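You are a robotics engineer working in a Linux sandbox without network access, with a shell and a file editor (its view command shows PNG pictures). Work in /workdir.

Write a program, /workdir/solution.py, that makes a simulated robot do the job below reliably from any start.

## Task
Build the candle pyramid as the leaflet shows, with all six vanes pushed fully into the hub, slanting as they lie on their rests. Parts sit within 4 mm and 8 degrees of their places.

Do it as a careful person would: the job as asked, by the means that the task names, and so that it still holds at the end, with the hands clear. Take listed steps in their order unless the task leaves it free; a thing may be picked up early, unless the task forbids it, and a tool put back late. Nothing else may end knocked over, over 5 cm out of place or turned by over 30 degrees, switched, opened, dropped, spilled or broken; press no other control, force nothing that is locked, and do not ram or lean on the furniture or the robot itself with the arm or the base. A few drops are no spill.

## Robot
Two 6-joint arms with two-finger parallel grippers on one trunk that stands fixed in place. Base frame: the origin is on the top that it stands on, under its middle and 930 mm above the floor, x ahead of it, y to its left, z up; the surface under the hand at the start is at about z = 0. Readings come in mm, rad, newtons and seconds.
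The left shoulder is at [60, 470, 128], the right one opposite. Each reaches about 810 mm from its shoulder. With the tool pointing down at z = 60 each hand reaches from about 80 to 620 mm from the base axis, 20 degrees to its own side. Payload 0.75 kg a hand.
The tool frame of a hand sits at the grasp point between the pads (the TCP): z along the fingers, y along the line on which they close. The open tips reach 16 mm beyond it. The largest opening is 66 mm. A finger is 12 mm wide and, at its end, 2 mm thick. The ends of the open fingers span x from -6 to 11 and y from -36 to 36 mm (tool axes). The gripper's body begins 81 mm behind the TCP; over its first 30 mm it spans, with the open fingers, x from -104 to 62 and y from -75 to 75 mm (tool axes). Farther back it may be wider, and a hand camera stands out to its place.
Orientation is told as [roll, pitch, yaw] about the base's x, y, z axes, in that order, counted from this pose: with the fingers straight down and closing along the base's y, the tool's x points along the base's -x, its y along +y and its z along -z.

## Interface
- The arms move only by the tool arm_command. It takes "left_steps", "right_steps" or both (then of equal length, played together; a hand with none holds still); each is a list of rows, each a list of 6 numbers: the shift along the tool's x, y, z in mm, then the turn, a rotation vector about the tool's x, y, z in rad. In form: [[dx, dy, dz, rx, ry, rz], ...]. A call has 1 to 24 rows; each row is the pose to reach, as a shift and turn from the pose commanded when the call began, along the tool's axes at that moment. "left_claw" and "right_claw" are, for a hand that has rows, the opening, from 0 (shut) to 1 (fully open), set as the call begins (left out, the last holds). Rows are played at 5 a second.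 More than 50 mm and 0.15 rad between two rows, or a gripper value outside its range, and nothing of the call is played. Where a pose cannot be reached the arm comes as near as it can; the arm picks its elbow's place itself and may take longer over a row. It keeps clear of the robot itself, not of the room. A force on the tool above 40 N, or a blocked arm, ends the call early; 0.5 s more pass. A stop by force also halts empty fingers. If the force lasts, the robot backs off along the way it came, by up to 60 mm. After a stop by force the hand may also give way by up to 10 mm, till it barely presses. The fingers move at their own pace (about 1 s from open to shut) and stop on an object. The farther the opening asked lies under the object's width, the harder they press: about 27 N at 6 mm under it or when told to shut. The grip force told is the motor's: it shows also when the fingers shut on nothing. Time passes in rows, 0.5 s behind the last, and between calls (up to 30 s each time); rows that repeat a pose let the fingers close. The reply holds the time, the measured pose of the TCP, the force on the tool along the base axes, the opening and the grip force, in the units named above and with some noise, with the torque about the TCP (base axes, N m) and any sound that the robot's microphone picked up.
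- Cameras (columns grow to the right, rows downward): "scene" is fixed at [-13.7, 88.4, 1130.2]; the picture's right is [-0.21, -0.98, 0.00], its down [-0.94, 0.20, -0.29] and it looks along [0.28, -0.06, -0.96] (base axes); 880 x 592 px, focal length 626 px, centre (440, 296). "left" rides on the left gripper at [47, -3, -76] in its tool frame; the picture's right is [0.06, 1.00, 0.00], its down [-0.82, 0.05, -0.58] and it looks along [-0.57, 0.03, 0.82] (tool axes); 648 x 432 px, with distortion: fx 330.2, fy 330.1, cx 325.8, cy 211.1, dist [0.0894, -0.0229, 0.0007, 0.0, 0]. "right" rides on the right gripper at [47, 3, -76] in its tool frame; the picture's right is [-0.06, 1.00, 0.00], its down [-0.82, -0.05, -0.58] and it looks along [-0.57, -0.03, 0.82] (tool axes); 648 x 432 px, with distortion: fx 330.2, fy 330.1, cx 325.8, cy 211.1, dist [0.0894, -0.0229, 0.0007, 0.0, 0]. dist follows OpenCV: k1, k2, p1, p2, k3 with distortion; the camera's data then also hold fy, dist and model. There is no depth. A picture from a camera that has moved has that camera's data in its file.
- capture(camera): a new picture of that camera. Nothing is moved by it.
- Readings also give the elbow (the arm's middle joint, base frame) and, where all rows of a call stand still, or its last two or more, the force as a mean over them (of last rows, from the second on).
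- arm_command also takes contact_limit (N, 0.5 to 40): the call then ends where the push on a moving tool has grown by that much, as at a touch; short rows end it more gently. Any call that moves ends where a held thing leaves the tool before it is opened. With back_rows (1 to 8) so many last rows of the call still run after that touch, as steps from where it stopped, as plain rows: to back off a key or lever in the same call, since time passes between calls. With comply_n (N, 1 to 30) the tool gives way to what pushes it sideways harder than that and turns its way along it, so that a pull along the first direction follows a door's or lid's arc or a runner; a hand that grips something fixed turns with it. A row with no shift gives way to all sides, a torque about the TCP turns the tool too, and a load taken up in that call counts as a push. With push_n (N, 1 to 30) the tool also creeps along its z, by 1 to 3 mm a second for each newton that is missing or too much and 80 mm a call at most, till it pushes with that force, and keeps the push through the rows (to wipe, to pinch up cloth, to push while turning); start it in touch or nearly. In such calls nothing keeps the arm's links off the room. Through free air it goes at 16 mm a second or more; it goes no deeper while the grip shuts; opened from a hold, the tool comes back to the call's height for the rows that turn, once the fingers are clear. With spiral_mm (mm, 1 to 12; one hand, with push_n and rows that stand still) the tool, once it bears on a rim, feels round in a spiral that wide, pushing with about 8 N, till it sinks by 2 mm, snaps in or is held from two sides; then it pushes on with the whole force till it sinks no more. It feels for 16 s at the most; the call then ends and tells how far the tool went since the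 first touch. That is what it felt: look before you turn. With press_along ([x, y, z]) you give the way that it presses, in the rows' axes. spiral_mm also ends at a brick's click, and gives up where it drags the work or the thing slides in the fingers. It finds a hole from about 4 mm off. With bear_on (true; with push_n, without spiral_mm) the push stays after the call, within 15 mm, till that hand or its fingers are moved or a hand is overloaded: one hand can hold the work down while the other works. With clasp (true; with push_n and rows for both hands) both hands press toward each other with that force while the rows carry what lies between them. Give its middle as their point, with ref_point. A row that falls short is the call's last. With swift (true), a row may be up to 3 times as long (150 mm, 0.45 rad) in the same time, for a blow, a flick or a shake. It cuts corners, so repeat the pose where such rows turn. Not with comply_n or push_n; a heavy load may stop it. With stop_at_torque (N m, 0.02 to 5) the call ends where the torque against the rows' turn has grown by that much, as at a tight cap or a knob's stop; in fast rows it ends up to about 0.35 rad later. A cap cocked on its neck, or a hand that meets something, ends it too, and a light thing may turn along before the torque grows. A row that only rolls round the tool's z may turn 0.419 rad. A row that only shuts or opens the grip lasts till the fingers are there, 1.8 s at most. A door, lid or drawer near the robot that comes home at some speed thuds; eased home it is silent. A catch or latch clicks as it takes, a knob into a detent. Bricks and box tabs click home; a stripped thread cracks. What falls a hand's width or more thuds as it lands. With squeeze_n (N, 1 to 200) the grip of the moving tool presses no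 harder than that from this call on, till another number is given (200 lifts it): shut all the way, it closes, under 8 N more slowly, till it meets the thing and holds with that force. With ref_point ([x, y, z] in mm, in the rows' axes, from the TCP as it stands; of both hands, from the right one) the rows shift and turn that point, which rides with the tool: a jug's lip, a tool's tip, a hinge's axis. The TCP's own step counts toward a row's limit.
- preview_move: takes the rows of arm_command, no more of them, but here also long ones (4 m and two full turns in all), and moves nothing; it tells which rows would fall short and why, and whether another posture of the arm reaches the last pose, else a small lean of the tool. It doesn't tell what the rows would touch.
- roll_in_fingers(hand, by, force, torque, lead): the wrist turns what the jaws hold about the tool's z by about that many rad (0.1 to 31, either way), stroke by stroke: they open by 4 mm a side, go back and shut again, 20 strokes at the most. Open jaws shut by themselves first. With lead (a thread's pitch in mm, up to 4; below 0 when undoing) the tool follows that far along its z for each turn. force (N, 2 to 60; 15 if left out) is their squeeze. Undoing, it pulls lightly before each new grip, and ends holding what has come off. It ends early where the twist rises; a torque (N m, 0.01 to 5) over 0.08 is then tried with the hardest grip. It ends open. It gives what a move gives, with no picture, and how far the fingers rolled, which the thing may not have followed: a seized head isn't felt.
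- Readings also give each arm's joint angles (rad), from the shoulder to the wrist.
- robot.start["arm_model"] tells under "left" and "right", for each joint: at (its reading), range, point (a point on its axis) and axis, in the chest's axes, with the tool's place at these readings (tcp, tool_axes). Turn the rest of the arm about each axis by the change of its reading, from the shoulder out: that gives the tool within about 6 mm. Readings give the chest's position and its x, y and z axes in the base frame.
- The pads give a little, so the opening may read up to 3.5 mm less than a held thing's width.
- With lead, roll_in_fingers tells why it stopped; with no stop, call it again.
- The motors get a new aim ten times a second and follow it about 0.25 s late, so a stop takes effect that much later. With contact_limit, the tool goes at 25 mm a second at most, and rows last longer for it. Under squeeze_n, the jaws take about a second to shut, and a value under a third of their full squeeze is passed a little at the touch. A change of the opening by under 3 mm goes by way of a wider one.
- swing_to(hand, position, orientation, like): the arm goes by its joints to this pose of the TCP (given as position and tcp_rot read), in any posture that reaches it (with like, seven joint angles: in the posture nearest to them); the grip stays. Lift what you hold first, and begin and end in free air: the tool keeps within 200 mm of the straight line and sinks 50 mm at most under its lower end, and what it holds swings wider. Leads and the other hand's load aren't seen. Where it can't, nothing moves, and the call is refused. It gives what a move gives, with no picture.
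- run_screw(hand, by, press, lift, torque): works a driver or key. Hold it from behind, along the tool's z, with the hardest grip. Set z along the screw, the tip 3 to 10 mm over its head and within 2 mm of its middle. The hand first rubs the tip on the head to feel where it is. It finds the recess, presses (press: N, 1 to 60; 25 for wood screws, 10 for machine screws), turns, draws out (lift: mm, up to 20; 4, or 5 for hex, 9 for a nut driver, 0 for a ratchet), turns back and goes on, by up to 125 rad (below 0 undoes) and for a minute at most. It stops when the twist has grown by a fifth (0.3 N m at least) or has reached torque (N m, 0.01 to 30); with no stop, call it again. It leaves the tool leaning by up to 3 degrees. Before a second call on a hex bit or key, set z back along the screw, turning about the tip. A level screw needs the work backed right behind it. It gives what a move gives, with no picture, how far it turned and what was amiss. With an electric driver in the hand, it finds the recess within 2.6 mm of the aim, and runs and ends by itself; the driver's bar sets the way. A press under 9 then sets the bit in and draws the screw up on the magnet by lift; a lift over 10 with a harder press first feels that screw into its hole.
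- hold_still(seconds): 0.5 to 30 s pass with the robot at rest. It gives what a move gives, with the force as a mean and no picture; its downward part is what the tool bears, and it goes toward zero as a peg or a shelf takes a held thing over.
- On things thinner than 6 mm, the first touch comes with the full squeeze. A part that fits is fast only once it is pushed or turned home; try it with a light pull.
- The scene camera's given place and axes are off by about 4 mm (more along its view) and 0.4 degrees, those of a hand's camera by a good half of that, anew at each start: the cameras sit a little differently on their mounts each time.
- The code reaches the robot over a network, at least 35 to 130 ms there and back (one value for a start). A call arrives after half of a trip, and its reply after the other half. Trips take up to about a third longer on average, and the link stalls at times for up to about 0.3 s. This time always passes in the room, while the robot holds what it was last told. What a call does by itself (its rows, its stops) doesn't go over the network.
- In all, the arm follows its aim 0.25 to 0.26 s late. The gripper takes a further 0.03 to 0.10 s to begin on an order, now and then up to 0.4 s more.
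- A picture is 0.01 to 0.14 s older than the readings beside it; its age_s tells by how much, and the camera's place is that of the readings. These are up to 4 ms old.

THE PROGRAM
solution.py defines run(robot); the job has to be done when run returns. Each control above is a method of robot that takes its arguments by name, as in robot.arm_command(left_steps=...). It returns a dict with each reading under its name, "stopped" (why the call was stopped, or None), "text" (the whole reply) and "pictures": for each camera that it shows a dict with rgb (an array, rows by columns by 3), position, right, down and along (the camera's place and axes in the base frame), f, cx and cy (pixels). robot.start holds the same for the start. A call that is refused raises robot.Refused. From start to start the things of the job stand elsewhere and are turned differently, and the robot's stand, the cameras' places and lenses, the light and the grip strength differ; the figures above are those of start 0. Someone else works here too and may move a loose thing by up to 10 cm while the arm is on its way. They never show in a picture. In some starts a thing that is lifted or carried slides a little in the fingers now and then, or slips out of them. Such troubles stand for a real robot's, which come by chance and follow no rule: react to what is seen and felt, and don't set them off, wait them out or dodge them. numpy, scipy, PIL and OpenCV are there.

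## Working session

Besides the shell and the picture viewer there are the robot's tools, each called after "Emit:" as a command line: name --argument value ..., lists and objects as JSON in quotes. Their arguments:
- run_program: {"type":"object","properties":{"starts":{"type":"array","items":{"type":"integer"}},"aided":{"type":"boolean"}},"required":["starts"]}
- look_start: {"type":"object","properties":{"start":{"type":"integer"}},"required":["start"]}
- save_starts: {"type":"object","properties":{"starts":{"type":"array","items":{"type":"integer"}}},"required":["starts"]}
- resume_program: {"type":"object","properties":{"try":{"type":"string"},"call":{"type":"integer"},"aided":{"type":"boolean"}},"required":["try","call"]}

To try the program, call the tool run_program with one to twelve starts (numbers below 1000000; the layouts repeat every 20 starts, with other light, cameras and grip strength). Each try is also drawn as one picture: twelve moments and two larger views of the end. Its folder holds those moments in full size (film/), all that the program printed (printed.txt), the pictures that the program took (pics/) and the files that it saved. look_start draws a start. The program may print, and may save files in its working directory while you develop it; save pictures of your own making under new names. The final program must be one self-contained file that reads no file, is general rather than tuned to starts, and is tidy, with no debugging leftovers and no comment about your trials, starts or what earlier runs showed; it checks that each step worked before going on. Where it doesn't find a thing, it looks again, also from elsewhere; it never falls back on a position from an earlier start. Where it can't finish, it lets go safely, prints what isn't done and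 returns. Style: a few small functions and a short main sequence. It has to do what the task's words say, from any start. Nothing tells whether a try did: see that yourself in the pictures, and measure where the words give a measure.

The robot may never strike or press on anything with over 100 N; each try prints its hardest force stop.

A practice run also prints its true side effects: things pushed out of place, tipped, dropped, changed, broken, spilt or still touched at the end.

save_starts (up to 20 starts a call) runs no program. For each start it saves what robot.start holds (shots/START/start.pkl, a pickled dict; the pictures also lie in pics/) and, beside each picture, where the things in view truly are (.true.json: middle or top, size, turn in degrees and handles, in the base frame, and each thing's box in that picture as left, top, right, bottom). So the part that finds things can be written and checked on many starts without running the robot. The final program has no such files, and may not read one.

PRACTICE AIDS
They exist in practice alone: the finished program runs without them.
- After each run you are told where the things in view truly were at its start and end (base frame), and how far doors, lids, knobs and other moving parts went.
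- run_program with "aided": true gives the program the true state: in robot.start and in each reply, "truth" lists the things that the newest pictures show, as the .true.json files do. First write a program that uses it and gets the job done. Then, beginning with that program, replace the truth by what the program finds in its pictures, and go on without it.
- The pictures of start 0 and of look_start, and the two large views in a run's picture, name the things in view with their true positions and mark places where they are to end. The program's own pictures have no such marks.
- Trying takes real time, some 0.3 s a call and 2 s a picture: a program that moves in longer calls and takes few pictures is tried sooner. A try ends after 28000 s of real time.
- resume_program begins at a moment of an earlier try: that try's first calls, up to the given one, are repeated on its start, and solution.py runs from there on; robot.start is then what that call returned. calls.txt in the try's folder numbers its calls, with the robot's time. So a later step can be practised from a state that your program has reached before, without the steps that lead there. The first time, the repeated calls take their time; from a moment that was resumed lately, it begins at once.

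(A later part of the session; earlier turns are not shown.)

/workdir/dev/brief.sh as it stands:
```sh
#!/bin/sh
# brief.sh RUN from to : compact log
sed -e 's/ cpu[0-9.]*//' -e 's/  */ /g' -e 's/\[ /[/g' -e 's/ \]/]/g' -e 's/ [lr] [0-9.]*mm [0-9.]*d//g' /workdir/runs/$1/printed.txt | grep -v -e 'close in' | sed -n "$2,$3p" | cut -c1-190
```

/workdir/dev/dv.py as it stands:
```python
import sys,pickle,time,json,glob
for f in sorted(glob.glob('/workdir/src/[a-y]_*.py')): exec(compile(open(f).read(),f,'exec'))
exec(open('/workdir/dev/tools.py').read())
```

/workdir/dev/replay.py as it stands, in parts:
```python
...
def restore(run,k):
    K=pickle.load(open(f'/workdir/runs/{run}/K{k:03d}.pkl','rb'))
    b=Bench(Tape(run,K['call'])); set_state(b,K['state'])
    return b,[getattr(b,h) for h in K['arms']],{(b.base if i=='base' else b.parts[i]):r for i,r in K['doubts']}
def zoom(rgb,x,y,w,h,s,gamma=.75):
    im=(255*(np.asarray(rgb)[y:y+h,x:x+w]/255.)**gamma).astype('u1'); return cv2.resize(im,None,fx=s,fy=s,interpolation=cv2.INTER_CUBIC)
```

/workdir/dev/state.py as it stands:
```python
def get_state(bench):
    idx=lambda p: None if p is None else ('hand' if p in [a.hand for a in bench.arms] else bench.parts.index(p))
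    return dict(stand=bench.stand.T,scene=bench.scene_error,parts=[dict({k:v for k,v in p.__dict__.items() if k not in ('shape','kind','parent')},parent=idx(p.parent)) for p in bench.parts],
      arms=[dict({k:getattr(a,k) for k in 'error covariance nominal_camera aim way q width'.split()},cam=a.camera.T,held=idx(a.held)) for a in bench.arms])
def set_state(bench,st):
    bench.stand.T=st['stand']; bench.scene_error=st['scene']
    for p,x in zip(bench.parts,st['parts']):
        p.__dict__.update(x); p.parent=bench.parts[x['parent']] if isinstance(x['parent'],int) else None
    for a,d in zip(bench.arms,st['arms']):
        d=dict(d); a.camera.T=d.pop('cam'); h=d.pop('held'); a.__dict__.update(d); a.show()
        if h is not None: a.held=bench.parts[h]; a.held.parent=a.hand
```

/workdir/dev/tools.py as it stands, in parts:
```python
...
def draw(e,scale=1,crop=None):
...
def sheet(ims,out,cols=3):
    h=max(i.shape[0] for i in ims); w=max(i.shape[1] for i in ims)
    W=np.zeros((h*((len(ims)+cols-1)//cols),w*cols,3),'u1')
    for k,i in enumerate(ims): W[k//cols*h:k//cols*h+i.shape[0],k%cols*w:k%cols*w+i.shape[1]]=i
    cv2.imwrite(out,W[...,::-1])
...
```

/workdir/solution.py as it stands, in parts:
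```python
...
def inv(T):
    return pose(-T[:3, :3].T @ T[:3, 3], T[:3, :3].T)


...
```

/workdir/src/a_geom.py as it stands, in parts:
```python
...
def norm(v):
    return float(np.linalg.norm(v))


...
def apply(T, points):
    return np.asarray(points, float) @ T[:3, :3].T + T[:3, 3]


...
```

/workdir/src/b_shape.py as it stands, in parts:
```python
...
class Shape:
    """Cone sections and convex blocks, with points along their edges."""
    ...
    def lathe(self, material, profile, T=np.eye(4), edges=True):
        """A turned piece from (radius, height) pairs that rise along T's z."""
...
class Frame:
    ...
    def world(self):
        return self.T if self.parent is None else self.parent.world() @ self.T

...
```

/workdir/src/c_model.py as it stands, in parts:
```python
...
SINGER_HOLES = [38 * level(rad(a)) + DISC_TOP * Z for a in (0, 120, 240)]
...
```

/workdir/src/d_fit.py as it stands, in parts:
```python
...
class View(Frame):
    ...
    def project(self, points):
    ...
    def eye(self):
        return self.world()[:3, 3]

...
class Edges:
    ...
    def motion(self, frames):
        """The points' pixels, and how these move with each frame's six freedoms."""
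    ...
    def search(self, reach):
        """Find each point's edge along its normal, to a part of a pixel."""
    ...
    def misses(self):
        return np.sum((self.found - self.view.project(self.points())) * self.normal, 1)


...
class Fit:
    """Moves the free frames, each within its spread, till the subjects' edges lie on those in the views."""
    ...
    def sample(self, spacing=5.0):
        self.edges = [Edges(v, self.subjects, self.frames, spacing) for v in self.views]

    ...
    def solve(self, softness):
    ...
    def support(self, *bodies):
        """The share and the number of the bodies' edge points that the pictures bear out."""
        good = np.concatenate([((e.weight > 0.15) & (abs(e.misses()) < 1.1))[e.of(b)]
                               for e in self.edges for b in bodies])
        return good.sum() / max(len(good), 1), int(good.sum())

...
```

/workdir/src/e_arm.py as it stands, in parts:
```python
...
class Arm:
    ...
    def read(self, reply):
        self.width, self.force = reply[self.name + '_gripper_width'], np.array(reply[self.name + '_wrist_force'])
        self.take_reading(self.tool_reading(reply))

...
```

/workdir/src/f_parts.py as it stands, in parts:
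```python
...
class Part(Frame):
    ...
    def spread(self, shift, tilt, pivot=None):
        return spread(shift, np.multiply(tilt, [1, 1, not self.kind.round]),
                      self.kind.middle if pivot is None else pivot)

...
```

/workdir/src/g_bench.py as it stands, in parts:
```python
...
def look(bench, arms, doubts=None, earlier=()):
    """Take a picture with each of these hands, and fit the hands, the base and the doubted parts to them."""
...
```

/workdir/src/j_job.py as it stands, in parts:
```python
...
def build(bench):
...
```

```bash
cd /workdir && dev/brief.sh 013_start17 24 75; python3 -c "
import cv2,numpy as np
ims=[cv2.imread('runs/013_start17/L%03d.jpg'%k) for k in (21,23,24)]
cv2.imwrite('/tmp/a.png',np.vstack([cv2.resize(i,(1296,432)) for i in ims]))"
```

```text
 look15 c57 t90 marks 0.90/805 | turntable 0.79/661 d2.9,1.6 [0.4 0.1 24.9] tilt1.0 yaw-44.8
 seen [0.23 0.38 0.5 0.01 0.01 0.]
 look16 c63 t96 marks 0.88/789 | turntable 0.82/714 d1.0,1.0 [0.4 -0.1 24.5] tilt0.1 yaw-44.9
 let go [0.35 0.23 0.14 0. 0. 0.]
 look17 c64 t96 marks 0.94/427
== state before singer call 64 t96
 look18 c66 t100 marks 0.68/219
 identify singer True [94.2 -253.6 14.5] tilt0.5 yaw0.0
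 grasp singer [94.2 -253.6 14.5] tilt0.5 yaw0.0 az165 lean36 dn cost 0.4
 look19 c68 t103 marks 0.72/513 | singer 0.74/247 d2.0,0.8 [93.2 -252.8 12.9] tilt0.3 yaw0.0
 gripped 18.6
 hover 12 ahead 12.1 aside [1.66 0.26 0.] nudge [-1.16 -0.18 -0.1] F [1.3 2. 3.3]
 look20 c80 t119 marks 0.83/473 | singer 0.54/172 d1.3,1.0 [28.4 -26.3 59.2] tilt1.5 yaw-29.8 | turntable 0.72/744 d0.3,0.1 [0.2 -0.1 24.5] tilt0.1 yaw-44.9
 hover 4 ahead 2.5 aside [0.07 0.87 0.] nudge [-1.21 -0.79 0.96] F [2.2 3.3 3.5]
 look21 c83 t123 marks 0.82/461 | singer 0.61/193 d0.5,0.8 [25.5 -25. 49.6] tilt1.1 yaw-29.7 | turntable 0.69/691 d0.1,0.2 [0.1 -0.2 24.5] tilt0.1 yaw-45.1
 hover -4 ahead -1.5 aside [0.83 -0.43 -0.] nudge [-1.79 -0.49 0.96] F [1.6 1.9 3.8]
 hover -4 ahead -1.4 aside [0.31 -0.14 -0.] nudge [-2.01 -0.39 0.96] F [-0.3 0.4 4.3]
 hover 4 ahead 5.9 aside [-0.85 0.03 0.] nudge [-1.41 -0.41 -0.35] F [1.2 1.9 3.2]
 look22 c88 t131 marks 0.81/465 | singer 0.48/152 d0.3,0.4 [24.9 -26.5 54.] tilt0.3 yaw-30.0 | turntable 0.70/712 d0.1,3.2 [-0.1 -0.2 24.5] tilt0.1 yaw-48.2
the singer was not seen in the fingers
 hover 12 ahead 12.1 aside [0.84 0.39 0.] nudge [-0.59 -0.27 -0.04] F [2.1 2.9 3.2]
 look23 c93 t136 marks 0.83/593 | singer 0.61/172 d0.3,0.4 [25.1 -27.6 60.2] tilt0.5 yaw-33.0 | turntable 0.65/641 d0.1,0.2 [0.1 -0.3 24.4] tilt0.1 yaw-48.1
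 hover 4 ahead 4.3 aside [0.17 0.59 0.] nudge [-0.71 -0.68 -0.24] F [1.3 2.3 3.1]
 look24 c96 t140 marks 0.84/589 | singer 0.64/182 d0.4,0.6 [23.9 -27.2 52.4] tilt1.0 yaw-32.8 | turntable 0.62/602 d0.1,0.3 [-0. -0.2 24.4] tilt0.0 yaw-48.5
 hover -4 ahead -2.5 aside [0.78 -1.18 0.] nudge [-1.25 0.14 -0.24] F [3.7 3.3 5.7]
 pushed: ahead -2.4 [1.82 0.6 0.] [-3.6 -6.5 8.7] 18.6
 pushed: ahead -2.5 [2.06 1.38 0.] [-1.6 -6.2 13.1] 18.6
 look25 c101 t146 marks 0.81/584 | singer 0.64/183 d0.4,0.7 [26. -26.3 46.1] tilt1.7 yaw-33.6 | turntable 0.26/224 d0.7,3.3 [0.6 -0.5 24.7] tilt1.8 yaw-51.2
 seen [-1.6 4.16 8.14 0.01 -0.01 0.04]
 look26 c107 t152 marks 0.82/653 | singer 0.06/20 d1.6,1.1 [27.4 -26.7 44.4] tilt1.1 yaw-33.7
 let go [-0.19 4.7 6.46 -0. -0.01 0.04]
 look27 c108 t152 marks 0.76/371
== state before singer call 108 t152
 look28 c110 t158 marks 0.71/132
 identify singer True [-47.7 -425.5 2.] tilt0.6 yaw0.0
 grasp singer [-47.7 -425.5 2.] tilt0.6 yaw0.0 az-91 lean35 dn cost 1.3
 look29 c113 t168 marks 0.70/131 | singer 0.94/312 d2.5,0.7 [-49.4 -424.9 0.2] tilt0.1 yaw0.0
 gripped 18.9
 hover 12 ahead 12.7 aside [-0.32 0.95 0.03] nudge [0.21 -0.65 -0.52] F [1.3 1.3 4.3]
 look30 c123 t185 marks 0.84/457 | singer 0.73/240 d0.6,0.7 [-30.3 22.3 61.5] tilt2.8 yaw113.5 | turntable 0.62/483 d1.1,7.1 [-0.2 0.1 24.4] tilt0.2 yaw-103.0
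 hover 4 ahead 4.4 aside [-0.81 -0.02 -0.] nudge [0.78 -0.64 -0.82] F [-0.3 1.3 3.1]
 look31 c126 t189 marks 0.85/454 | singer 0.64/212 d0.3,0.4 [-29.1 26.6 52.2] tilt0.7 yaw107.3 | turntable 0.58/443 d0.2,1.8 [-0.3 0.2 24.4] tilt0.2 yaw-104.9
 hover -4 ahead -1.4 aside [0.02 1.97 -0.] nudge [0.77 -2.02 -0.82] F [0.1 3.2 5.4]
 hover -4 ahead -1.8 aside [-0.28 0.89 -0.] nudge [0.96 -2.64 -0.82] F [-0.1 4.7 6.5]
 pushed: ahead -2.2 [1.11 2.35 0.] [-0.1 8.6 10.8] 18.9
 pushed: ahead -2.3 [1.59 3.29 0.] [-0.8 4.5 10.8] 18.9
 look32 c132 t198 marks 0.86/448 | singer 0.66/216 d0.4,0.9 [-25.9 30.1 45.9] tilt1.0 yaw105.5 | turntable 0.27/198 d1.0,4.5 [-0.2 0.5 23.5] tilt2.7 yaw-101.3
 seen [2.35 -4.33 9.82 -0. -0.06 -0.06]
 look33 c138 t203 marks 0.87/606 | singer 0.08/27 d3.9,1.3 [-27.1 30.4 49.3] tilt2.3 yaw105.6
 let go [2.88 -3.39 13.19 -0.02 -0.07 -0.06]
 look34 c139 t203 marks 0.85/331
== state before singer call 139 t203
```

View /tmp/a.png

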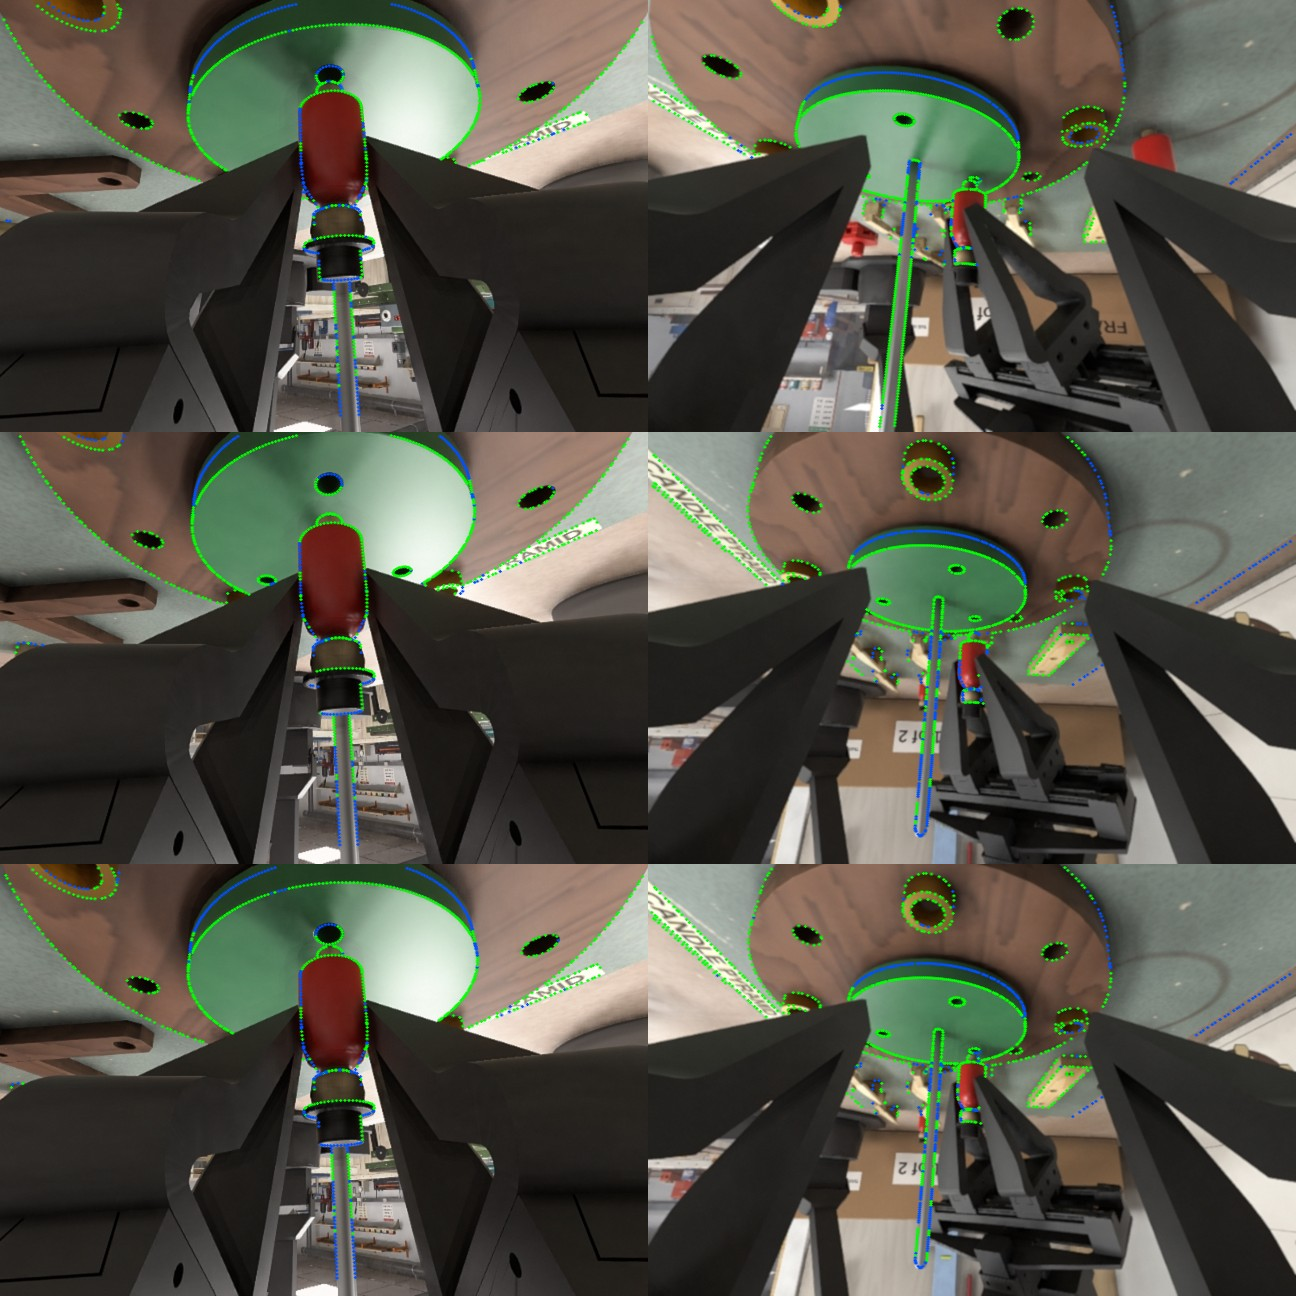

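```bash
cd /workdir && cat > /tmp/t.py <<'EOF'
exec(open('/workdir/dev/replay.py').read())
ims=[]
for R,k in (('013_start17',21),('013_start17',24),('013_start17',25),('013_start16',22)):
    b,arms,d=restore(R,k); fit=look(b,arms,d)
    s=arms[0].held
    for e in fit.edges:
        c=e.view.project(apply(s.world(),[0,0,14])).astype(int); w=45 if e is fit.edges[0] else 25
        crop=(c[0]-w,max(c[1]-w,0),c[0]+w,max(c[1]-w,0)+2*w); sc=450/(2*w)
        ims+=[zoom(e.view.rgb,crop[0],crop[1],2*w,2*w,sc),draw(e,sc,crop)]
sheet(ims,'/tmp/a.png',4)
EOF
export OMP_NUM_THREADS=1; python3 /tmp/t.py
```

```text
(no output)
```

View /tmp/a.png

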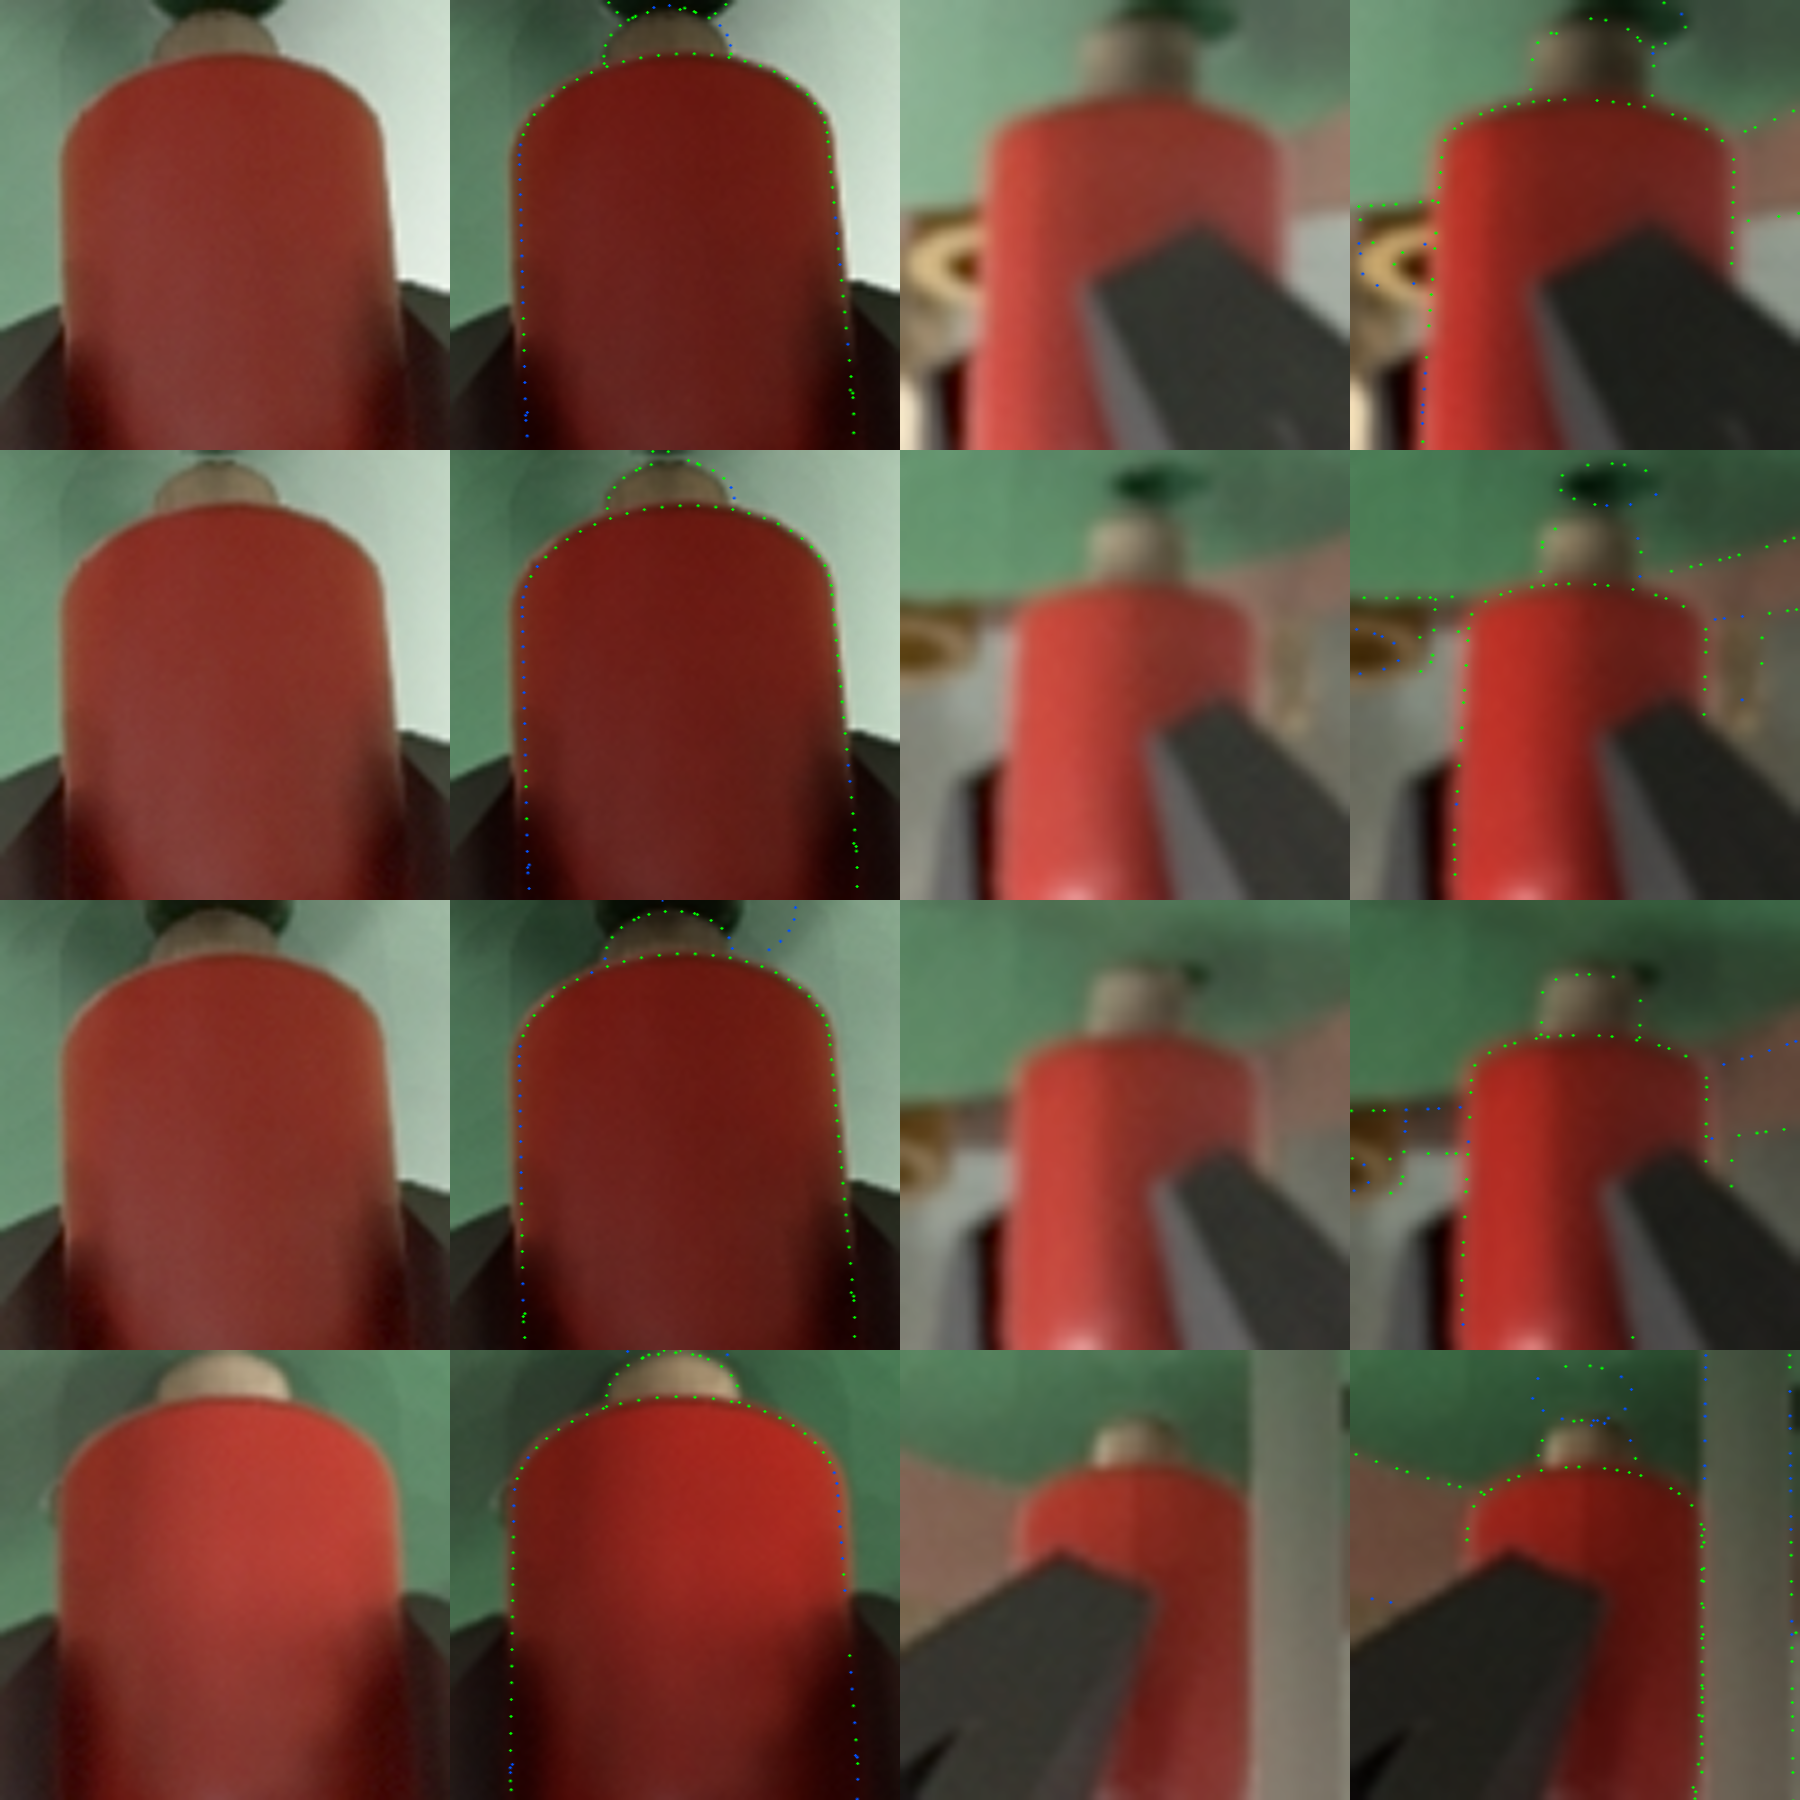

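```bash
cd /workdir && cat > dev/prof.py <<'EOF'
"Refine lathe profiles from saved looks."
exec(open('/workdir/dev/replay.py').read())
def collect(kind,runs):
    out=[]
    for R in runs:
        for l in open(f'/workdir/runs/{R}/printed.txt'):
            if l.startswith(' look') and '| '+kind+' ' in l:
                sup=float(l.split('| '+kind+' ')[1].split('/')[0])
                if sup<.5: continue
                k=int(l.split()[0][4:]); b,arms,d=restore(R,k)
                fit=look(b,arms,d); p=[p for p in d if p.kind.name==kind][0]
                if p is b.turntable and p.fitted:
                    if R=='013_start16' or k>26: continue
                out.append((fit.views,p))
    return out
def refine(data,knots,build,fixed=(),rounds=3):
    knots=np.array(knots,float); n=len(knots)
    for it in range(rounds):
        shape=build(knots); H=np.eye(2*n)*1.0; g=np.zeros(2*n); sup=[]
        for views,p in data:
            p.shape=shape
            for v in views: v.bodies=[b for b in v.bodies]
            f=Fit(views,[p],{p:p.spread(1,2)}).refine((3,2)); f.sample(3.); 
            As=[];Ms=[];Ws=[]
            for e in f.edges:
                if not len(e.owner): continue
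                e.search(3); px,J=e.motion([p]); A=np.einsum('nk,nkj->nj',e.normal,J)
                r=np.hypot(*e.local[:,:2].T); z=e.local[:,2]; rad_=e.local[:,:2]/r[:,None]
                dr=np.sum(A[:,:2]*rad_,1); dz=A[:,2]; P=np.c_[r,z]
                a,b_=knots[:-1],knots[1:]; t=np.clip(np.einsum('nkj,kj->nk',P[:,None]-a,b_-a)/np.sum((b_-a)**2,1),0,1)
                dist=np.linalg.norm(P[:,None]-a-t[...,None]*(b_-a),axis=2); k=dist.argmin(1); i=np.arange(len(k)); t=t[i,k]; on=dist[i,k]<.2
                B=np.zeros((len(k),n,2)); B[i,k]=np.c_[dr,dz]*((1-t)*on)[:,None]; B[i,k+1]=np.c_[dr,dz]*(t*on)[:,None]
                m=e.misses(); As.append(np.c_[A,B.reshape(len(k),-1)]); Ms.append(m); Ws.append(e.weight/(1+(m/1.5)**2)**2*.2)
            A=np.vstack(As); m=np.concatenate(Ms); w=np.concatenate(Ws); Hh=A.T@(A*w[:,None]); gg=A.T@(w*m)
            Hp=Hh[:6,:6]+np.diag([.3]*3+[300]*3); K=np.linalg.solve(Hp,Hh[:6,6:])
            H+=Hh[6:,6:]-Hh[6:,:6]@K; g+=gg[6:]-K.T@gg[:6]; sup.append(f.refine((2,)).support(p)[0])
        for k in fixed: H[k,k]+=1e6
        knots=knots+np.linalg.solve(H,g).reshape(n,2); sd=np.sqrt(np.diag(np.linalg.inv(H))).reshape(n,2)
        print('support %.3f'%np.mean(sup))
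    for k,s in zip(knots,sd): print('   r %.2f z %.2f  (%.2f %.2f)'%(*k,*s))
    return knots
EOF
cat > /tmp/t.py <<'EOF'
exec(open('/workdir/dev/prof.py').read())
runs=['013_start16','013_start17']
D=collect('singer',runs); print(len(D))
def b(k):
    k=[tuple(x) for x in k]
    return Shape().lathe('pine',[k[0],k[1],(k[2][0],k[3][1])]).lathe('red',k[3:7]).lathe('pine',k[6:9]+[(k[9][0],k[10][1])]).lathe('black',[k[10],(k[10][0],k[11][1])]).lathe('black',[(k[12][0],k[11][1]),k[13]])
refine(D,[(2.8,0),(4,1.2),(4,8.9),(9.9,9),(10,27),(9.3,33),(4.5,41.4),(6.5,42.4),(6.5,45.4),(5.5,50.9),(9.4,51),(9.4,51.8),(5.6,51.9),(5.6,60)],b,fixed=(1,))
D=collect('turntable',runs); print(len(D))
def b(k):
    k=[tuple(x) for x in k]
    s=Shape().lathe('steel',[k[0],k[1],(k[2][0],k[3][1])]).lathe('green',k[3:5]).lathe('steel',[(k[5][0],k[4][1]),k[6],k[7]])
    for hole in SINGER_HOLES: s.hole(*hole[:2],k[4][1],4.2)
    return s
refine(D,[(1,0),(2.9,3),(2.9,13.3),(56,13.4),(56,23.4),(2.9,23.5),(2.9,154.4),(.6,157)],b,fixed=(9,))
D=collect('pillar',runs); print(len(D))
half=[(4.3,0),(6,2),(6,10.95),(10,11),(10,21),(6.9,26.1),(10.1,31.4),(10.1,35.4),(6.9,41.1),(10,44.7)]
refine(D,half+[(r,132-z) for r,z in half[::-1]],lambda k:Shape().lathe('pine',[tuple(x) for x in k]),fixed=(7,))
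EOF
export OMP_NUM_THREADS=1; python3 /tmp/t.py
```

```text
32
support 0.753
support 0.798
support 0.802
   r 2.77 z 0.00  (0.28 0.00)
   r 3.92 z 1.06  (0.09 0.23)
   r 4.01 z 8.90  (0.42 1.00)
   r 9.82 z 8.80  (0.03 0.21)
   r 9.99 z 27.11  (0.04 0.33)
   r 9.27 z 33.09  (0.05 0.24)
   r 4.54 z 41.25  (0.11 0.21)
   r 6.38 z 42.00  (0.12 0.22)
   r 7.28 z 45.54  (0.14 0.45)
   r 6.08 z 51.01  (0.53 0.98)
   r 9.27 z 50.75  (0.06 0.20)
   r 9.85 z 52.07  (0.07 0.26)
   r 5.83 z 51.90  (0.08 0.99)
   r 5.83 z 59.66  (0.05 0.21)
15
support 0.776
support 0.864
support 0.867
   r 1.00 z 0.00  (1.00 1.00)
   r 2.90 z 3.00  (1.00 1.00)
   r 2.90 z 13.30  (1.00 1.00)
   r 55.94 z 11.78  (0.06 0.08)
   r 55.89 z 23.40  (0.02 0.00)
   r 2.90 z 23.85  (0.04 0.16)
   r 2.99 z 154.84  (0.03 0.55)
   r 0.21 z 157.12  (0.33 0.10)
20
support 0.665
support 0.674
support 0.681
   r 4.10 z 1.05  (0.89 0.53)
   r 5.91 z 1.92  (0.27 0.33)
   r 6.23 z 10.95  (0.60 1.00)
   r 9.97 z 11.00  (0.08 0.00)
   r 10.07 z 20.47  (0.06 0.35)
   r 7.38 z 26.46  (0.25 0.48)
   r 10.16 z 31.79  (0.09 0.36)
   r 10.27 z 34.67  (0.06 0.31)
   r 7.36 z 41.23  (0.29 0.49)
   r 10.01 z 44.88  (0.04 0.29)
   r 9.97 z 87.06  (0.04 0.26)
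   r 7.16 z 91.06  (0.27 0.49)
   r 10.11 z 96.74  (0.11 0.31)
   r 10.24 z 99.90  (0.09 0.36)
   r 7.18 z 105.98  (0.23 0.36)
   r 9.84 z 110.71  (0.09 0.27)
   r 9.96 z 121.02  (0.07 0.17)
   r 5.89 z 120.96  (0.09 0.20)
   r 6.02 z 130.13  (0.11 0.29)
   r 4.15 z 132.03  (0.25 0.19)
```

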